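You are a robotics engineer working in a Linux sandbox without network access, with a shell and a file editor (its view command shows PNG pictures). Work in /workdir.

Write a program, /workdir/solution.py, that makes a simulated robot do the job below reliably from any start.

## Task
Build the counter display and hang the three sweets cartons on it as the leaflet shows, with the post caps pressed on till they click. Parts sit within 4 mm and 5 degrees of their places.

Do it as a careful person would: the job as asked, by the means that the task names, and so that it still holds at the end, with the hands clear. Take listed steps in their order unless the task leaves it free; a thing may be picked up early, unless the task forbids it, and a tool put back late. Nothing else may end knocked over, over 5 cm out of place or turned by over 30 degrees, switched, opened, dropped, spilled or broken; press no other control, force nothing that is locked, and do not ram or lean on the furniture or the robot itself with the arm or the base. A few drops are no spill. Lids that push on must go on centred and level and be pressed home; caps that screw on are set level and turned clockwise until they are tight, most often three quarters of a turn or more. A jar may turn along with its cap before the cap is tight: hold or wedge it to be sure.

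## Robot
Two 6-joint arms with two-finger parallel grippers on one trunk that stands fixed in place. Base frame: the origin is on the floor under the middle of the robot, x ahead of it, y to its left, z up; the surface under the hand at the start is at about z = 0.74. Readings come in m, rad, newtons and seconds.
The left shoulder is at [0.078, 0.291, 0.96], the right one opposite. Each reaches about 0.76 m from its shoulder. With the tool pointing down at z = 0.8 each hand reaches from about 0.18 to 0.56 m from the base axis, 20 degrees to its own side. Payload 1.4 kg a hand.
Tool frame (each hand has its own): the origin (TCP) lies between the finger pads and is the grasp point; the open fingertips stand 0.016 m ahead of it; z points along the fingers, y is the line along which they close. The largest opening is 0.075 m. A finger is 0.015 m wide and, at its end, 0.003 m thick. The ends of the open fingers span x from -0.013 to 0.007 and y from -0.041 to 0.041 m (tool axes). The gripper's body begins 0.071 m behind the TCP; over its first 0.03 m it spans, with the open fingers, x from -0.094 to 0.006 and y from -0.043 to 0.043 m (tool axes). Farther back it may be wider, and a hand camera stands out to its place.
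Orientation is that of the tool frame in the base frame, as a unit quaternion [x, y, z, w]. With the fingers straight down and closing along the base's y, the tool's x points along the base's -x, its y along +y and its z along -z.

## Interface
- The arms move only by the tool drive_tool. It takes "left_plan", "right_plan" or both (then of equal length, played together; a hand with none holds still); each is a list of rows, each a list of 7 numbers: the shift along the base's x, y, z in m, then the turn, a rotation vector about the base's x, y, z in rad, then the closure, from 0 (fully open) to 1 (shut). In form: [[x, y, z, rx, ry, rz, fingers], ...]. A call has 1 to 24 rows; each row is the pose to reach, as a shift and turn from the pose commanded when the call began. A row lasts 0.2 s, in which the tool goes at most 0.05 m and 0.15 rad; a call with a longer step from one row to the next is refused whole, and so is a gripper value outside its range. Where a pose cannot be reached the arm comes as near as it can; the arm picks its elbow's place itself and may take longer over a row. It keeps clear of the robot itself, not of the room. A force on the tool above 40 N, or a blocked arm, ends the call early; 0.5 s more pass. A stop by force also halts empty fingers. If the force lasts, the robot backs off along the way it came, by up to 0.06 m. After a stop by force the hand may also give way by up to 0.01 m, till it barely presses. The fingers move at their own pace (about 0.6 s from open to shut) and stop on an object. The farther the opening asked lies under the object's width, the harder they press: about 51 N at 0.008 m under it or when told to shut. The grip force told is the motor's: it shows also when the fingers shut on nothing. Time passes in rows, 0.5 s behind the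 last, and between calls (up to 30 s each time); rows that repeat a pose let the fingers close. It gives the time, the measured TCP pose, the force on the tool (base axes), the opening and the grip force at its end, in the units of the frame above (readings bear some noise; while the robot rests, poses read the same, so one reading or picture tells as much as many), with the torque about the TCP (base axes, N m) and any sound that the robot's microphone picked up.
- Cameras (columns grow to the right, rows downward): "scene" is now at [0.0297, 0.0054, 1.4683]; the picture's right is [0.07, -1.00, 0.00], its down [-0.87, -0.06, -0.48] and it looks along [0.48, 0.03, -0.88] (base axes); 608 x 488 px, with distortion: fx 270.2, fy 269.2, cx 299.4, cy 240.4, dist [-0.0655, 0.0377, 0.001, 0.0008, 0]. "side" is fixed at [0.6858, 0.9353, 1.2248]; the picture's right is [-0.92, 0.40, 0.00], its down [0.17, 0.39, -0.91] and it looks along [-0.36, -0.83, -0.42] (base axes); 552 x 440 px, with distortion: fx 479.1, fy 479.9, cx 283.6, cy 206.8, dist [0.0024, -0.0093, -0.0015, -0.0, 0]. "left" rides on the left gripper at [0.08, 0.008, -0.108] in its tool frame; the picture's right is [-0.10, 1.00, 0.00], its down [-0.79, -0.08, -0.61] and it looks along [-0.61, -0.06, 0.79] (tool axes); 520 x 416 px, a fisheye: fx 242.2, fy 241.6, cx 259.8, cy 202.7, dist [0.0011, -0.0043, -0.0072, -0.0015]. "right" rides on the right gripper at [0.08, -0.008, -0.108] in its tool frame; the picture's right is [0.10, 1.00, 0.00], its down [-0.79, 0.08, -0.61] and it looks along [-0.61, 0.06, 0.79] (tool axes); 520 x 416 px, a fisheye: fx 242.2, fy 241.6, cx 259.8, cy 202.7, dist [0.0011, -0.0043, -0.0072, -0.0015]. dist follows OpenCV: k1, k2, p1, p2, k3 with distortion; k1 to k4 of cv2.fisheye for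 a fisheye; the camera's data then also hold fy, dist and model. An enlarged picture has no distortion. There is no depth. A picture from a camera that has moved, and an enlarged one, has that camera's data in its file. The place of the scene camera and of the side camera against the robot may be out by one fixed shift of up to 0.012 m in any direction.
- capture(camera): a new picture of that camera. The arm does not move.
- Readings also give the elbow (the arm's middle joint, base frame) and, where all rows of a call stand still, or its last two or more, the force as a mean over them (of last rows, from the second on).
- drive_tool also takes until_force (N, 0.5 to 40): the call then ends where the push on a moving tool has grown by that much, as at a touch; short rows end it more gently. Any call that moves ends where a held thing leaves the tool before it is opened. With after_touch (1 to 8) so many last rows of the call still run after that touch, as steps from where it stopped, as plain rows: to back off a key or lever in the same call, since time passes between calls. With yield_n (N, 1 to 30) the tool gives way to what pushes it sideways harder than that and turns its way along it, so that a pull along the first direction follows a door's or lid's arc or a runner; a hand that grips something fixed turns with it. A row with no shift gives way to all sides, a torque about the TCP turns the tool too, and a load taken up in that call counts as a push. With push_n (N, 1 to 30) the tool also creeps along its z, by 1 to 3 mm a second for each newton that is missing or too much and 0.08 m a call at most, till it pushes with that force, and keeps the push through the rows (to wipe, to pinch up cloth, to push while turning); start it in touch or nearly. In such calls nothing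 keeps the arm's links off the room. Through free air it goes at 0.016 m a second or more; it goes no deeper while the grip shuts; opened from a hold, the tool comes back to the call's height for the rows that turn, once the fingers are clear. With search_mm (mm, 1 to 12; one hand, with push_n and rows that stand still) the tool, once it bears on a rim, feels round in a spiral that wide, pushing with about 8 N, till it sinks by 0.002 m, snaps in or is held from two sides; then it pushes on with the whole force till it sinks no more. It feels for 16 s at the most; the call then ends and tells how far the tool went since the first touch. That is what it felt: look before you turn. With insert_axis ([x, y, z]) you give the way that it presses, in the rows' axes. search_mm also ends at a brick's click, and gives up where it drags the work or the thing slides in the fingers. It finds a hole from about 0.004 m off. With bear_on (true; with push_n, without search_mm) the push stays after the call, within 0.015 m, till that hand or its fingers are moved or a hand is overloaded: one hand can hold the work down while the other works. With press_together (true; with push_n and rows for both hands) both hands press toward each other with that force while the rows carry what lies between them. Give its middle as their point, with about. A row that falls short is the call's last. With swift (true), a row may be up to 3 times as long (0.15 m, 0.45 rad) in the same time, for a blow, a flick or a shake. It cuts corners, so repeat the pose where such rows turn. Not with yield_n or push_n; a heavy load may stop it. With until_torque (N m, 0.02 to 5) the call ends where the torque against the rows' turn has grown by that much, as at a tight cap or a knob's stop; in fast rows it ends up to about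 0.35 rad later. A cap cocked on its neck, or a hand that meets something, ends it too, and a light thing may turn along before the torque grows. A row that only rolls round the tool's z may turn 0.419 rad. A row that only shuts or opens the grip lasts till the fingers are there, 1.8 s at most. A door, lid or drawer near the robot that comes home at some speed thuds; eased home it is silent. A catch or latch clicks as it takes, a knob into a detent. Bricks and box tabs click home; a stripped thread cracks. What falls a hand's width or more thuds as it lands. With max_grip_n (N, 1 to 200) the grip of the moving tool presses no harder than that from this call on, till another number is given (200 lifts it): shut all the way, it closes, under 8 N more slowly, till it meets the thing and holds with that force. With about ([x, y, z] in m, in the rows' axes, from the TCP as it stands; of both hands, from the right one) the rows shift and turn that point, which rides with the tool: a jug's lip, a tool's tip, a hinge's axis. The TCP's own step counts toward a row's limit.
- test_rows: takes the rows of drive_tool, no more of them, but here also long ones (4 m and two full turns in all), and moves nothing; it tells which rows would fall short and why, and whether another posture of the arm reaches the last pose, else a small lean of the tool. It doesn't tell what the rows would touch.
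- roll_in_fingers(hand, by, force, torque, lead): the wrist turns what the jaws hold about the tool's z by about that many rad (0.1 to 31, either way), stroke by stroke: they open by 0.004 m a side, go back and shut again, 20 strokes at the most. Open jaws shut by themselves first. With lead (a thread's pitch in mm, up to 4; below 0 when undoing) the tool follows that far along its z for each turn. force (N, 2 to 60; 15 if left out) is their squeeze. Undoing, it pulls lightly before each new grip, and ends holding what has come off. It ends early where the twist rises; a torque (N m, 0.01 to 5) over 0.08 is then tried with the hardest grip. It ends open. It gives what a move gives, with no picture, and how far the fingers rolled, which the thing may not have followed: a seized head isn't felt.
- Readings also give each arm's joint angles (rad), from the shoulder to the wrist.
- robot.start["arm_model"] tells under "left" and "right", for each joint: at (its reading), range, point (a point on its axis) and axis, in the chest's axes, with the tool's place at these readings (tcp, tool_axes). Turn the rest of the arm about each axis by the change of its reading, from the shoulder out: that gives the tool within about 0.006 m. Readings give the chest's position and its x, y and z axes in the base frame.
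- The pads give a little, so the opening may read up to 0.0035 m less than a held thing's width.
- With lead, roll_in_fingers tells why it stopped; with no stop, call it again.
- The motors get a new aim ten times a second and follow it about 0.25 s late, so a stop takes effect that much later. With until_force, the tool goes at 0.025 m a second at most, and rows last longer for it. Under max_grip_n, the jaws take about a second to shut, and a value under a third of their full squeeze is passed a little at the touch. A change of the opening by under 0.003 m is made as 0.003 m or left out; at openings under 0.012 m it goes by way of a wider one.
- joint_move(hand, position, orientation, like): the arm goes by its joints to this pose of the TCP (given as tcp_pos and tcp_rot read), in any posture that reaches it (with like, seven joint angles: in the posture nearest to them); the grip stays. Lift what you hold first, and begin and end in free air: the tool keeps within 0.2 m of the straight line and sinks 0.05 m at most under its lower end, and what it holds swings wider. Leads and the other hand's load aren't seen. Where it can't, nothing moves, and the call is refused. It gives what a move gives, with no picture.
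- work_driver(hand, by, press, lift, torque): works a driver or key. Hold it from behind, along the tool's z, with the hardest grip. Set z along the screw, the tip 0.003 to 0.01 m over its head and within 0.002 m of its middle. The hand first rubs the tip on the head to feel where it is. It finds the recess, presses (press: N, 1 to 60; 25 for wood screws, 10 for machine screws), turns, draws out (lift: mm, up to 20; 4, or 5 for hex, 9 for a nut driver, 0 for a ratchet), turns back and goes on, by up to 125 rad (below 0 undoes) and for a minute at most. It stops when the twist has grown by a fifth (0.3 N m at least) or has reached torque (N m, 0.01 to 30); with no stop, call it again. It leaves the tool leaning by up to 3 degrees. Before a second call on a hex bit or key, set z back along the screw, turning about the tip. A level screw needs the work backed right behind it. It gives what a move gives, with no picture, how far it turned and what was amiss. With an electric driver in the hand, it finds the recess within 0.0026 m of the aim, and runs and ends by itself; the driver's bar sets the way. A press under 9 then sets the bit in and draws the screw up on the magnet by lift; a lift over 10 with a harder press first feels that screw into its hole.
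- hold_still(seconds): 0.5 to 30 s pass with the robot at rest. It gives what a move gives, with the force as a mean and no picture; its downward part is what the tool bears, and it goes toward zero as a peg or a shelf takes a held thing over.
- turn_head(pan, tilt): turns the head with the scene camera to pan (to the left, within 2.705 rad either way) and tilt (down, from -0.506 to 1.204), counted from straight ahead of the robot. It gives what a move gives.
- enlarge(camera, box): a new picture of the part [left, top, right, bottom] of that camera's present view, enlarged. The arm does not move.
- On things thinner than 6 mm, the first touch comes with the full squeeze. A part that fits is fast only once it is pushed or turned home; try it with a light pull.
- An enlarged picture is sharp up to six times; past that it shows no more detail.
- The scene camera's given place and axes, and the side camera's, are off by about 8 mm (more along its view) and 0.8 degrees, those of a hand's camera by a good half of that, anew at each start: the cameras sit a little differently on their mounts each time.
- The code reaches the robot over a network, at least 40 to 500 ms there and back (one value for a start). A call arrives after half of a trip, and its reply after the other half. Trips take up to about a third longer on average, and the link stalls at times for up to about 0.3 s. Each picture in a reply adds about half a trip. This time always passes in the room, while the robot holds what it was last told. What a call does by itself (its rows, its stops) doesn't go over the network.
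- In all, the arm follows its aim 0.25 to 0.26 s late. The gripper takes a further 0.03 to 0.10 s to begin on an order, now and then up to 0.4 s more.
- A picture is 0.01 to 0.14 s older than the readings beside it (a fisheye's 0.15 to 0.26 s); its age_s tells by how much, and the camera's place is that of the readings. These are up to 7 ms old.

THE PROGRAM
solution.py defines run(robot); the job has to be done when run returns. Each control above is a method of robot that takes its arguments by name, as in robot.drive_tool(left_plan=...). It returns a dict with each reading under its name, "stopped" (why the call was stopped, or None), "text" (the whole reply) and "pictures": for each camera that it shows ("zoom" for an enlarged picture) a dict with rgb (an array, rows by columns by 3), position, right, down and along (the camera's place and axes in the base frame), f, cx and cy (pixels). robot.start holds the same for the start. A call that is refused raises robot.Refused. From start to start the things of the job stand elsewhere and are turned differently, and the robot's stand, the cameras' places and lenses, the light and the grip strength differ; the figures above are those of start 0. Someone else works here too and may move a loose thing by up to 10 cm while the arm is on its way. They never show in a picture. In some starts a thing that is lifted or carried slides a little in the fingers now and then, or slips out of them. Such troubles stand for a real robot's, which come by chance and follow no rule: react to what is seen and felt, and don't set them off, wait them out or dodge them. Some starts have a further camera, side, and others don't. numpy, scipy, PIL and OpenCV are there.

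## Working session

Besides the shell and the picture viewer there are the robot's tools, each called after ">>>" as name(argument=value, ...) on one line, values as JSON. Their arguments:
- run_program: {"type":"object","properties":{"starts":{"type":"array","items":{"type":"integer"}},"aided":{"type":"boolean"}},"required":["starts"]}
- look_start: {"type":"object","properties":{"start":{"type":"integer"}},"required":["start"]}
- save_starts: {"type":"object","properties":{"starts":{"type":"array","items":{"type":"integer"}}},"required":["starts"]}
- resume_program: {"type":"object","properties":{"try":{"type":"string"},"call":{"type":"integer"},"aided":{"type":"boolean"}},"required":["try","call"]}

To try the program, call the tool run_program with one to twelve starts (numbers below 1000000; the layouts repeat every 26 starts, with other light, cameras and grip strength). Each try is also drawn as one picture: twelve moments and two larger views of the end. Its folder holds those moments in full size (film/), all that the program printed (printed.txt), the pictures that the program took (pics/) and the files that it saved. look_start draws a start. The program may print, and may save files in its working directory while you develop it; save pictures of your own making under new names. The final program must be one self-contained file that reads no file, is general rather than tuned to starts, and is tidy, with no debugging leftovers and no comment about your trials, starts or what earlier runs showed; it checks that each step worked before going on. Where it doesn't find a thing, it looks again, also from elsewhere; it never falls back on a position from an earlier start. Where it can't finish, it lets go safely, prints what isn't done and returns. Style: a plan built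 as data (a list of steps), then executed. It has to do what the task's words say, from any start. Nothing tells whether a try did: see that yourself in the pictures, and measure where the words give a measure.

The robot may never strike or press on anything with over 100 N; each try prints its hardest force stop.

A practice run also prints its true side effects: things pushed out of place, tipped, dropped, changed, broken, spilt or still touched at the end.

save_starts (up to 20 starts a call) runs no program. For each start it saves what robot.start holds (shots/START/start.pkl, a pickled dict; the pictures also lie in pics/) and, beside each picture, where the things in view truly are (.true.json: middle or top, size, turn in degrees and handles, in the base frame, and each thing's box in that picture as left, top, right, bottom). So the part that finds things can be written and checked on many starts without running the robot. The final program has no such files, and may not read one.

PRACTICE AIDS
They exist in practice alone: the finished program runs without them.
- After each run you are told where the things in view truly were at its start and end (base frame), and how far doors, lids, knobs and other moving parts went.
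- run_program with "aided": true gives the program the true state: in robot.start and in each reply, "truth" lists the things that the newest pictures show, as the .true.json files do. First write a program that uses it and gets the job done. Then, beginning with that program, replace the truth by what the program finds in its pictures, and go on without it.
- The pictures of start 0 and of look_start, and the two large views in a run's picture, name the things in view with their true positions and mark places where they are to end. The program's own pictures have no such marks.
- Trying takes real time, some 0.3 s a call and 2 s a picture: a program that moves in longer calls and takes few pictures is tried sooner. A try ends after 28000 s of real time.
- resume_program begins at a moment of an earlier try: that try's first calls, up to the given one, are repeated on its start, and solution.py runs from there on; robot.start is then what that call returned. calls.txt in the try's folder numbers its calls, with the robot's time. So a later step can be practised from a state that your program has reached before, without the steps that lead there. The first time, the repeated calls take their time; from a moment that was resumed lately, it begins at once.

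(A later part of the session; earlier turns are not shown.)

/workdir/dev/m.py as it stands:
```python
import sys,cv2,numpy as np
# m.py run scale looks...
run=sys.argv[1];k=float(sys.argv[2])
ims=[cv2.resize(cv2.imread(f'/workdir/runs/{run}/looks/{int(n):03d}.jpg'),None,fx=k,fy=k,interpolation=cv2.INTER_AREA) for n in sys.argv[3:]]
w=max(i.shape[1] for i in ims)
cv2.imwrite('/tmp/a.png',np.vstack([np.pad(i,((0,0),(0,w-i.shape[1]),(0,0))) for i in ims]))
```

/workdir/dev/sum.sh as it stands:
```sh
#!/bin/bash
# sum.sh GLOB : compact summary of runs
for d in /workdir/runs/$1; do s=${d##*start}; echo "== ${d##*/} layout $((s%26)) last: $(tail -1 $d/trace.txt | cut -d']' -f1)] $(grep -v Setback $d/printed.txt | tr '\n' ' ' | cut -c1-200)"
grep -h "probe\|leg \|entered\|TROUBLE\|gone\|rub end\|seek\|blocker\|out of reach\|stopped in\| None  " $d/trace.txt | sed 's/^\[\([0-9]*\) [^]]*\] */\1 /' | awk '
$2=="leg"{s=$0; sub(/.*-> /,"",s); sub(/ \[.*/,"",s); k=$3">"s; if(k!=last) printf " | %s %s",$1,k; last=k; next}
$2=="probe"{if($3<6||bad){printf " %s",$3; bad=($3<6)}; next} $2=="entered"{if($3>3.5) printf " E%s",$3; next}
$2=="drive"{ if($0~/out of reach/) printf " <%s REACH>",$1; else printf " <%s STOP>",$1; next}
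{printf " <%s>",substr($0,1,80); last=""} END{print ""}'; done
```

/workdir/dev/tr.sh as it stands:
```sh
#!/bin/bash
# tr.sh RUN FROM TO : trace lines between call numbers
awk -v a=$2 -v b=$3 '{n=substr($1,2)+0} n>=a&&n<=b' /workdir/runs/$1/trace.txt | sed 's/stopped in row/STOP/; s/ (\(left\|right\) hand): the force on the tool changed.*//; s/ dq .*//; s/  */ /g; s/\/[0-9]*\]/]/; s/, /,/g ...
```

View /tmp/a.png

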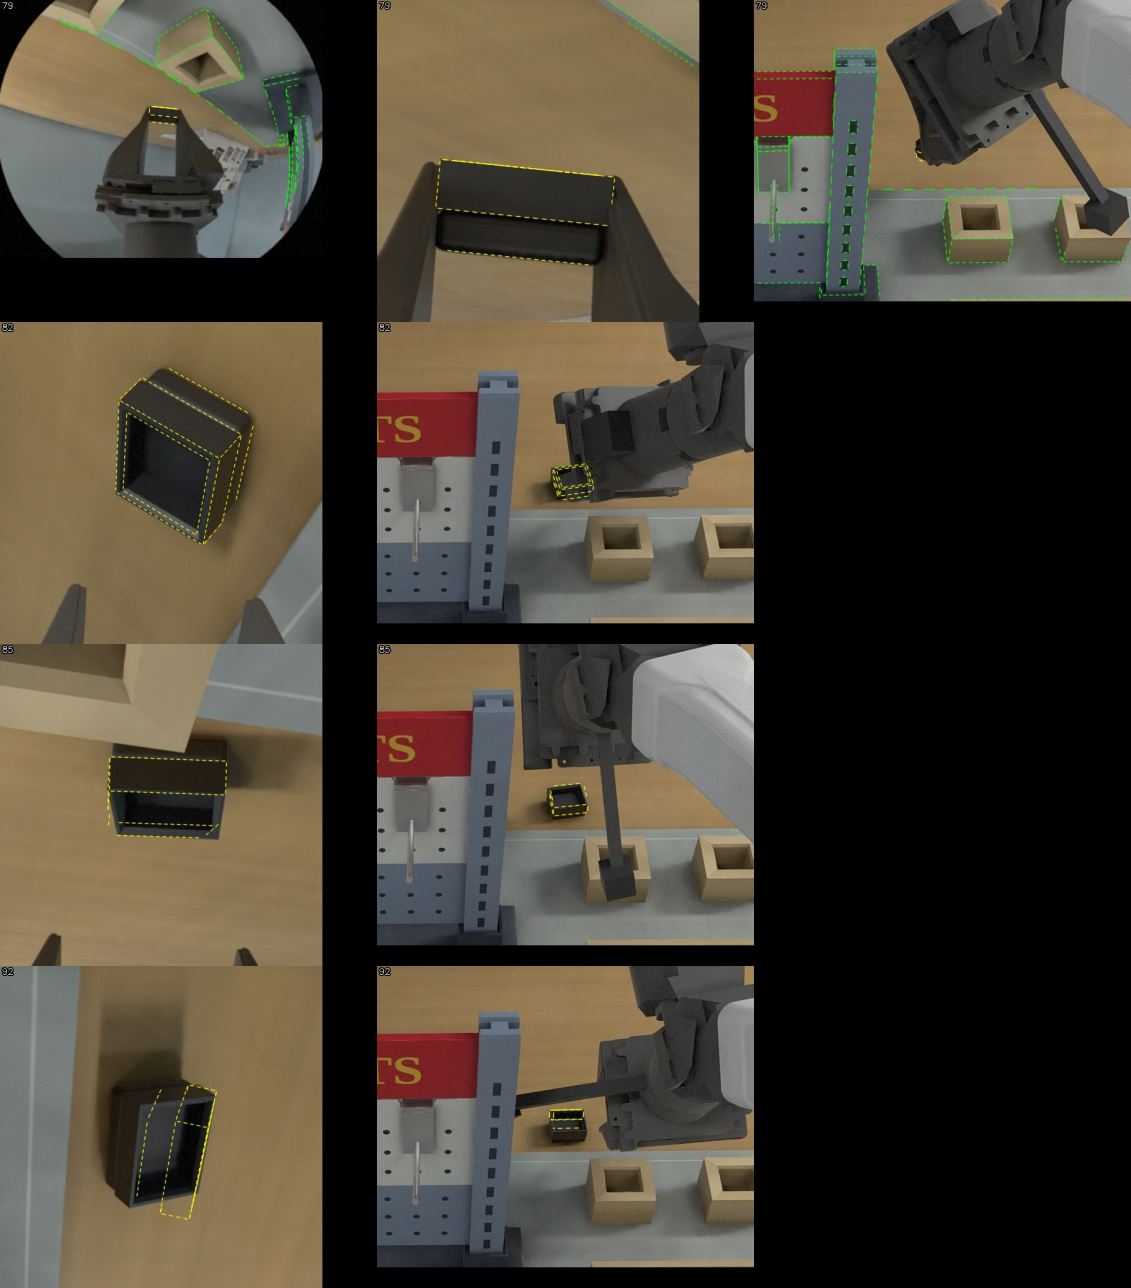

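```bash
cd /workdir && dev/tr.sh 017_start123 240 317 260 | grep  "look\|leg\|sits\|probe\|REACH\|reach\|entered\|rub" | sed 's/cam\[[^]]*\]//' | head -40; python3 dev/m.py 017_start123 0.75 58 65
```

```text
[242 334] look053 r m0.58/666  | hook q0.46 d[0.5 1.0 -0.2 0.6 -0.2 -0.3] ERR[0.6,-0.2,0.1] yaw-0 tilt 1/1
[242 334] leg hook 1.3 right at [-35.0,0.0,-27.0] z [0.91,0.0,-0.42] w4 -> notch 0 [25.0,70.0,192.0]
[245 340] look054 r m0.54/367  | hook q0.49 d[-0.7 -0.1 -0.6 -0.1 0.3 0.2] ERR[-0.0,-0.3,-0.6] yaw0 tilt 0/1
[252 349] look055 r m0.53/247  | hook q0.71 d[0.8 -0.5 -0.1 1.9 -1.9 0.2] ERR[0.2,0.0,-0.2] yaw-0 tilt 3/3
[252 349] leg hook 1.3 right at [-35.0,0.0,-27.0] z [0.91,0.0,-0.42] w4 -> notch 0 [25.0,70.0,192.0]
[256 352] look056 r m0.51/354  | hook q0.58 d[-1.8 -0.1 -0.6 0.2 -1.4 0.2] ERR[-0.2,-2.1,-1.9] yaw0 tilt 2/1 | notched q0.64 d[0.6 -0.3 -0.9 0.1 0.3 -0.1] ERR[0.1,-1.5,-0.3] yaw-0 tilt 0/0
[260 358] probe 8.3
[261 359] rub end 7.7
[264 366] entered 5.1
[268 368] look057 r m0.39/345  | hook q0.54 d[-0.2 -0.3 -0.5 1.4 -1.3 0.2] ERR[0.1,-0.2,-1.4] yaw0 tilt 1/4 | notched q0.38 d[2.9 0.5 1.7 0.2 0.7 -2.0] ERR[6.0,1.0,-11.5] yaw-2 tilt 0/3
[274 372] look058 r m0.31/373  | hook q0.44 d[1.3 0.5 0.2 -2.3 -0.4 0.9] ERR[0.7,-3.1,-1.1] yaw-1 tilt 1/4 | notched q0.22 d[2.3 0.5 -0.1 -0.4 0.2 -1.7] ERR[7.0,3.0,-17.5] yaw-2 tilt 0/6
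[275 374] drive right 2 {} F [8.4,3.5,1.2] w 0.0029 50.9 right hand out of reach,approached as far as the arm can: row 1 (row 1: the arm can't take that pose from this posture; short by 0.006 m and 0.035 ra
[280 376] look059 r m0.32/360  | hook q0.41 d[-1.3 -0.1 1.5 -0.7 -0.5 -1.1] ERR[-2.4,-4.7,1.6] yaw-2 tilt 2/11 | notched q0.27 d[-0.1 -3.4 0.2 -0.1 -0.6 -0.2] ERR[8.0,5.0,-13.5] yaw-2 tilt 0/4
[283 376] look060 r m0.31/356  | hook q0.42 d[1.1 0.5 0.3 -1.7 -0.7 0.0] ERR[-0.4,-5.0,2.0] yaw-2 tilt 3/13 | notched q0.26 d[-0.5 -3.1 0.5 0.1 -0.6 -0.1] ERR[8.0,5.0,-13.5] yaw-2 tilt 0/4
[287 384] probe 8.7
[288 385] rub end 7.7
[291 392] entered 4.7
[294 394] look061 r m0.37/262  | hook q0.49 d[-0.1 0.3 0.2 0.4 -0.2 1.3] ERR[0.6,-0.4,1.6] yaw1 tilt 5/4 | notched q0.15 d[0.9 0.6 0.1 -0.5 0.2 0.3] ERR[10.0,5.0,-6.5] yaw-2 tilt 0/4
[299 398] look062 r m0.27/296  | hook q0.44 d[-0.8 -0.1 -0.6 0.1 -0.7 -0.1] ERR[-1.8,-1.8,-0.5] yaw1 tilt 3/1 | notched q0.07 d[-0.6 0.6 -0.5 -0.8 -0.1 0.1] ERR[11.0,4.0,-11.5] yaw-2 tilt 0/6
[304 402] look063 r m0.28/303  | hook q0.40 d[0.9 -0.1 -0.4 -0.5 -2.4 -1.0] ERR[-0.3,-4.2,0.8] yaw-0 tilt 1/6 | notched q0.11 d[-0.7 0.7 0.5 -0.5 -0.3 0.5] ERR[11.0,4.0,-12.5] yaw-2 tilt 0/6
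[306 402] look064 r m0.27/309  | hook q0.43 d[-0.7 1.0 0.9 -4.5 0.4 0.3] ERR[-0.7,-3.5,1.7] yaw0 tilt 5/6 | notched q0.10 d[-0.4 0.9 0.3 -0.6 -0.2 0.4] ERR[11.0,4.0,-12.5] yaw-2 tilt 0/6
[309 407] drive right 2 {} F [3.4,-1.8,-1.0] w 0.0026 51.0 right hand out of reach,approached as far as the arm can: row 1 (row 1: the arm can't take that pose from this posture; short by 0.009 m and 0.035 ra
[310 409] probe 10.7
[312 411] entered 1.1
[316 415] look065 r m0.48/412  | hook q0.47 d[-3.2 -1.7 -1.7 -0.2 0.6 1.6] ERR[4.1,0.3,-0.4] yaw1 tilt 1/1
[316 415] sits hook [-3.2 -1.5 -1.7 -0.2 0.6 1.6]
[317 415] leg hook 1.2 right at [-28.0,0.0,-27.0] z [0.94,0.0,-0.34] w4 -> notch 0 [25.0,70.0,192.0]
```

View /tmp/a.png

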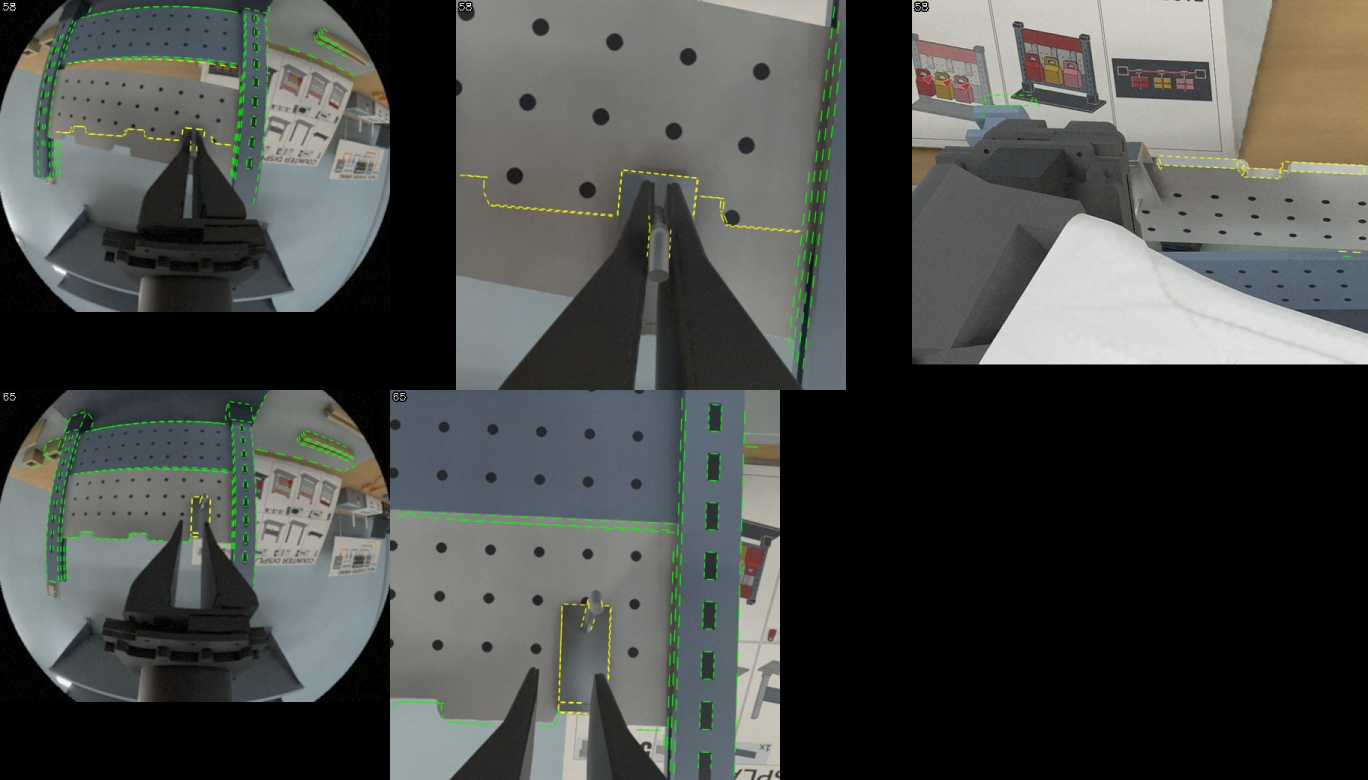

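```bash
cd /workdir && dev/tr.sh 017_start123 257 266 200 | cut -c1-150; echo; dev/tr.sh 017_start125 210 226 260 | sed 's/cam\[[^]]*\]//' ; echo;  dev/tr.sh 017_start106 376 388 260 | sed 's/cam\[[^]]*\]//'; echo;  dev/tr.sh 017_start106 443 458 260 | sed 's/cam\[[^]]*\]//'
```

```text
[257 354] miss r 2 [0.9,-1.2,1.2] [-0.0,-0.4,0.1]
[258 355] miss r 2 [0.4,0.3,-1.3] [0.4,0.1,-0.3]
[259 356] miss r 2 [-0.6,0.9,-0.5] [0.1,0.1,-0.1]
[260 358] miss r 7 [2.3,1.8,2.9] [0.5,-1.0,-0.5]
[260 358] probe 8.3
[261 359] drive right 2 {'until_force': 10} F [-0.2,2.6,4.7] w 0.0026 51.0 
[261 359] miss r 2 [3.3,2.4,6.1] [0.9,-2.0,-0.9]
[261 359] rub end 7.7
[262 364] miss r 20 [3.3,2.4,5.9] [0.3,-1.6,-0.7]
[263 365] miss r 3 [4.9,3.8,9.3] [1.5,-2.4,-1.2]
[264 366] miss r 3 [9.7,5.5,16.0] [2.9,-4.2,-1.7]
[264 366] entered 5.1
[265 368] miss r 8 [5.0,-1.3,-4.6] [-0.5,-0.3,0.0]

[211 286] miss r 25 [-0.1,0.5,0.8] [0.0,-0.2,0.4]
[213 286] look048 r m0.57/346  | hook q0.70 d[0.9 0.1 -0.4 -0.1 -0.6 0.2] ERR[3.9,-0.9,-0.7] yaw-0 tilt 1/1 | notched q0.53 d[1.3 0.7 -1.4 -0.5 0.3 -0.6] ERR[1.7,0.2,-0.9] yaw-0 tilt 1/0
[214 288] miss r 2 [1.0,-0.7,-0.2] [-0.1,0.0,0.1]
[215 289] miss r 2 [-0.5,0.5,-1.2] [-0.1,0.2,0.2]
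[216 290] miss r 2 [0.8,0.7,1.3] [-0.0,0.1,-0.1]
[217 292] miss r 7 [1.5,1.6,3.7] [0.2,-0.5,-0.6]
[217 292] probe 8.0
[218 293] drive right 2 {'until_force': 10} F [-3.2,-0.7,6.9] w 0.0029 51.5 
[218 293] miss r 2 [3.2,2.6,7.0] [0.7,-1.3,-0.7]
[218 293] rub end 7.9
[219 297] miss r 20 [4.1,2.6,7.7] [0.6,-1.3,-0.4]
[220 298] miss r 3 [8.3,4.6,11.2] [1.2,-2.9,-0.6]
[221 300] miss r 3 [15.5,6.7,17.2] [2.0,-4.9,-0.8]
[221 300] entered 7.2
[222 302] miss r 8 [1.2,0.7,1.2] [0.2,0.1,-0.1]
[224 302] look049 r m0.58/348  | hook q0.67 d[0.1 -0.1 -0.1 0.6 0.7 0.2] ERR[2.7,0.0,-0.5] yaw1 tilt 4/4 | notched q0.50 d[1.3 0.9 -0.5 -0.1 0.9 -0.0] ERR[3.0,1.1,-1.4] yaw-0 tilt 1/0
[225 304] miss r 7 [-0.1,0.4,2.0] [0.4,-0.1,-0.5]
[225 304] probe 9.8
[226 305] drive right 2 {'until_force': 10} F [0.7,0.6,1.9] w 0.0029 51.1 
[226 305] miss r 2 [1.7,0.3,1.0] [0.3,0.1,-0.7]
[226 305] entered 1.0

[376 598] look072 l m0.58/217  | hook q0.63 d[-2.3 0.5 -1.5 -1.5 -7.9 -0.6] ERR[-1.4,3.5,-2.1] yaw-0 tilt 6/13
[376 598] leg hook 0.5 left at [-35.0,-0.0,-26.0] z [0.95,0.02,-0.31] w4 -> notch 0 [25.0,70.0,192.0]
[377 601] miss l 8 [-1.1,0.7,1.1] [0.1,0.2,0.1]
[379 601] look073 l m0.58/273  | hook q0.43 d[-0.7 0.0 -0.6 -0.1 -1.7 -0.1] ERR[-2.0,0.8,-3.7] yaw-1 tilt 1/9 | notched q0.51 d[-0.4 0.0 0.1 -0.0 -0.3 0.1] ERR[0.4,0.6,-0.1] yaw0 tilt 0/0
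[380 602] miss l 2 [-0.1,-0.6,-0.9] [0.0,-0.1,-0.1]
[381 604] miss l 7 [1.4,-0.4,4.3] [-0.9,-1.2,0.2]
[381 604] probe 6.7
[382 606] drive left 2 {'until_force': 10} F [-4.7,1.4,2.2] w 0.0025 54.0 
[382 606] miss l 2 [2.1,-2.0,5.2] [-1.0,-1.7,0.0]
[382 606] rub end 6.5
[383 610] miss l 20 [1.6,-2.2,2.1] [-0.4,-1.2,0.0]
[384 611] miss l 3 [5.1,-4.1,8.9] [-1.2,-2.5,-0.1]
[384 611] entered 1.4
[386 614] miss l 7 [2.1,-1.8,0.2] [-0.1,-0.5,0.1]
[388 614] look074 l m0.64/342  | hook q0.54 d[-0.9 0.3 -0.6 0.1 -0.4 -0.9] ERR[0.1,-0.1,-1.1] yaw0 tilt 0/1
[388 614] sits hook [-0.9 0.3 -0.6 0.1 -0.4 -0.9]
[388 614] STATE 5 call 388

[443 686] look084 l m0.69/307  | hook q0.80 d[1.6 0.5 -3.6 -2.2 0.5 -0.3] ERR[-0.5,0.7,-0.1] yaw-1 tilt 2/3
[443 686] leg hook 0.7 left at [-36.0,-0.0,-23.0] z [0.87,0.02,-0.49] w4 -> notch 1 [25.0,0.0,192.0]
[444 688] miss l 3 [-0.6,0.9,-0.9] [-0.1,0.1,-0.0]
[446 688] look085 l m0.66/318  | hook q0.77 d[0.3 0.1 -0.2 -0.2 -0.6 -0.0] ERR[-0.6,0.2,-0.2] yaw-0 tilt 1/1 | notched q0.63 d[0.0 -0.1 -0.0 -0.0 -0.2 -0.1] ERR[-0.6,-0.1,0.3] yaw-0 tilt 0/0
[447 689] miss l 2 [0.8,0.6,1.7] [0.3,-0.2,0.3]
[448 690] miss l 2 [-1.0,0.1,-2.9] [0.0,0.2,-0.3]
[449 691] miss l 2 [-0.4,-0.3,-0.4] [-0.0,0.1,-0.3]
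[450 693] miss l 7 [0.7,-0.8,2.5] [-0.4,-0.1,-0.1]
[450 693] probe 9.4
[451 694] drive left 2 {'until_force': 10} F [-4.0,1.0,4.9] w 0.0025 54.6 
[451 694] miss l 2 [2.9,-1.6,6.9] [-0.7,-1.1,0.7]
[451 694] rub end 7.8
[452 699] miss l 20 [3.4,-1.8,6.9] [-0.3,-0.9,0.2]
[453 700] miss l 3 [6.6,-3.6,12.0] [-1.3,-2.6,0.5]
[454 701] miss l 3 [13.5,-6.9,20.6] [-2.5,-4.6,0.9]
[454 701] entered 5.5
[455 704] miss l 8 [0.8,-1.0,-0.2] [-0.2,0.1,-0.0]
[457 704] look086 l m0.70/325  | hook q0.75 d[-0.2 0.4 -0.1 -2.1 0.0 0.1] ERR[-1.3,0.0,-0.5] yaw-0 tilt 3/4 | notched q0.64 d[-1.6 0.8 0.1 0.0 -0.9 0.3] ERR[-1.1,-0.3,0.4] yaw0 tilt 1/0
[458 705] miss l 2 [-0.3,0.9,0.8] [-0.1,0.3,0.3]
```

```bash
cd /workdir && for r in 121 118; do dev/sum.sh 017_start$r | sed 's/<[0-9]* found[^>]*>//g' | cut -c1-1300; grep -n "found" runs/017_start$r/trace.txt | grep -B3 -m1 -A3 "red carton None" | cut -c1-150;  grep -B3 -m1 "no longer" runs/017_start$r/trace.txt | cut -c1-200; done
```

```text
== 017_start121 layout 17 last: [881 1432/1836] Not done: the red carton onto the left hook. 
 | 30 post>socket 0 <49 rub end 3.6> | 57 post>socket 1 | 80 plain>air | 109 plain>grooves plain -0.8 12.0 <118 rub end 4.1> | 125 notched>grooves notched | 152 hook>notch 0 | 175 hook>notch 1 5.1 9.0 | 196 hook>notch 2 | 216 sign>air | 244 sign>grooves sign | 261 cap>table | 279 cap>top 0 | 284 cap>table | 292 cap>air | 296 cap>top 0 | 301 cap>table | 310 cap>top 0 | 316 cap>table <329 STOP> E17.5 <332 STOP> E16.4 <334 STOP> E16.2 <336 STOP> E15.7 <338 STOP> E14.9 <343 TROUBLE the cap does not get any nearer> | 345 cap>top 0 5.8 | 370 cap>table | 388 cap>top 1 7.5 | 415 red>peg 0 | 436 yellow>peg 1 | 462 pink>table | 482 pink>peg 2 <510 TROUBLE the red carton no longer hangs on its hook>                   <563 TROUBLE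 no carton is to be found>                   <616 TROUBLE no carton is to be found>                   <669 TROUBLE no carton is to be found>                   <722 TROUBLE no carton is to be found>                   <775 TROUBLE no carton is to be found>                   <828 TROUBLE no carton is to be found>                   <881 TROUBLE no carton is to be found>
478:[482 779/1023] found pink carton [-111.0, 159.0, 17.0] ERR[-0.1, 0.3, 0.4] yaw-0 tilt 90/90 0.91*0.51(t90) 0.91*0.51(t90) 0.82*0.51(t90)
483:[488 793/1038] found pink carton [-111.0, 159.0, 17.0] ERR[-0.1, 0.4, 0.5] yaw-0 tilt 90/90 0.91*0.68(t90) 0.91*0.67(t90) 0.82*0.67(t90)
502:[510 830/1092] found red carton [-13.0, 70.0, 123.0] ERR[-0.9, -1.4, 0.4] yaw-1 tilt 0/1 -48.86*0.60(t1)
504:[518 830/1099] found red carton None  -35.93*0.72(t1)
507:[520 837/1103] found red carton None  -35.93*0.72(t1)
510:[522 840/1107] found red carton None  -68.38*0.49(t1)
513:[524 843/1111] found red carton None  -68.38*0.49(t1)
[507 821/1083] sits pink carton [ 0.2 -0.2 -0.  -0.  -0.1 -0.3]
[509 830/1091]       miss l 31 [-0.5, 1.0, -0.3] [0.5, 0.3, 0.2] dq [0.11, -0.14, 0.25, -0.38, 0.52, 0.12]
[510 830/1092] found red carton [-13.0, 70.0, 123.0] ERR[-0.9, -1.4, 0.4] yaw-1 tilt 0/1 -48.86*0.60(t1)
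[510 830/1092] TROUBLE the red carton no longer hangs on its hook
== 017_start118 layout 14 last: [932 1826/2294] Not done: the red carton onto the left hook. 
 | 30 cap>table  <34 TROUBLE the cap is not where it was> | 44 cap>table | 75 cap>air | 105 cap>table | 112 post>socket 0 <131 rub end 3.7> | 138 post>socket 1 | 160 plain>air | 188 plain>grooves plain | 201 notched>grooves notched | 228 hook>notch 0 <245 STOP> <245 rub end 4.1> | 251 hook>notch 1 <259 TROUBLE the hook is not where it was> | 269 hook>rail 0 | 292 hook>notch 1 | 315 hook>notch 2 1.1 1.1 0.5 11.7 | 350 sign>grooves sign | 380 cap>top 0 5.2 6.4 5.5 | 435 cap>table | 453 cap>top 1 6.7 | 480 red>peg 0 | 505 yellow>peg 1 | 529 pink>table | 543 pink>peg 2 <558 TROUBLE the red carton no longer hangs on its hook>                   <611 TROUBLE no carton is to be found>                   <664 TROUBLE no carton is to be found>                 | 715 red>table  <719 TROUBLE the red carton is not where it was>                   <773 TROUBLE no carton is to be found>                   <826 TROUBLE no carton is to be found>                   <879 TROUBLE no carton is to be found>                   <932 TROUBLE no carton is to be found>
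482:[510 923/1175] found yellow carton [81.0, -378.0, 49.0] ERR[-0.1, 0.1, 0.7] yaw0 tilt 0/0 0.62*0.64(t0) 0.62*0.64(t0) 0.56*0.64(t0)
506:[536 980/1242] found pink carton [-130.0, -304.0, 48.0] ERR[0.1, -0.0, 0.3] yaw-1 tilt 0/0 0.84*0.62(t0) 0.84*0.62(t0) 0.75*0.62(t0)
528:[558 1024/1286] found red carton [-10.0, 70.0, 124.0] ERR[0.7, -0.1, 0.9] yaw-1 tilt 1/1 -57.84*0.65(t1)
530:[566 1024/1293] found red carton None  -30.71*0.72(t1)
533:[568 1033/1296] found red carton None  -36.92*0.66(t1)
536:[570 1037/1299] found red carton None  -55.70*0.61(t1)
539:[572 1041/1303] found red carton None  -55.70*0.61(t1)
[555 1013/1281] sits pink carton [-0.9  1.9 -0.7  0.7 -0.3 -0.3]
[557 1024/1285]       miss l 31 [0.5, 1.6, 1.0] [0.4, -0.1, 0.6] dq [0.04, 0.03, -0.2, -0.24, 0.31, 0.58]
[558 1024/1286] found red carton [-10.0, 70.0, 124.0] ERR[0.7, -0.1, 0.9] yaw-1 tilt 1/1 -57.84*0.65(t1)
[558 1024/1286] TROUBLE the red carton no longer hangs on its hook
```

```bash
cd /workdir; wc -l src/*.py; ls dev runs | head -120
```

```text
   147 src/a_geometry.py
   236 src/b_shapes.py
   631 src/c_planning.py
   210 src/d_vision.py
   226 src/e_finding.py
   297 src/f_robot.py
   537 src/g_job.py
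  2284 total
dev:
006_start3.pkl
006_start9.pkl
__pycache__
b10.py
b3.py
b4.py
b5.py
b6.py
b7.py
b8.py
b9.py
bench0.py
bench1.py
bench2.py
cal.py
cams3.pkl
draw.py
ed.py
ex.py
f0.py
f1.py
f2.py
f3.py
f4.py
j0.py
j1.py
j2.py
j3.py
j4.py
k0.py
k1.py
k2.py
k3.py
kin.py
m.py
main_dev.py
main_resume.py
mdl.py
p0.py
p1.py
p2.py
p3.py
rb.py
resume.txt
show.py
st.py
sum.sh
t0.py
t1.py
t10.py
t2.py
t3.py
t4.py
t5.py
t6.py
t7.py
t8.py
t9.py
tr.sh
tracing.py
v0.py
vis.py

runs:
003_start4
004_start4
005_start3
006_start3
006_start9
007_start3
008_start26
008_start27
008_start28
008_start29
008_start30
008_start31
008_start32
008_start33
008_start34
009_start27
010_start27
011_start27
012_start27
013_start27
014_start39
014_start47
015_start39
015_start47
015_start54
015_start66
016_start39
017_start106
017_start107
017_start118
017_start121
017_start123
017_start125
```

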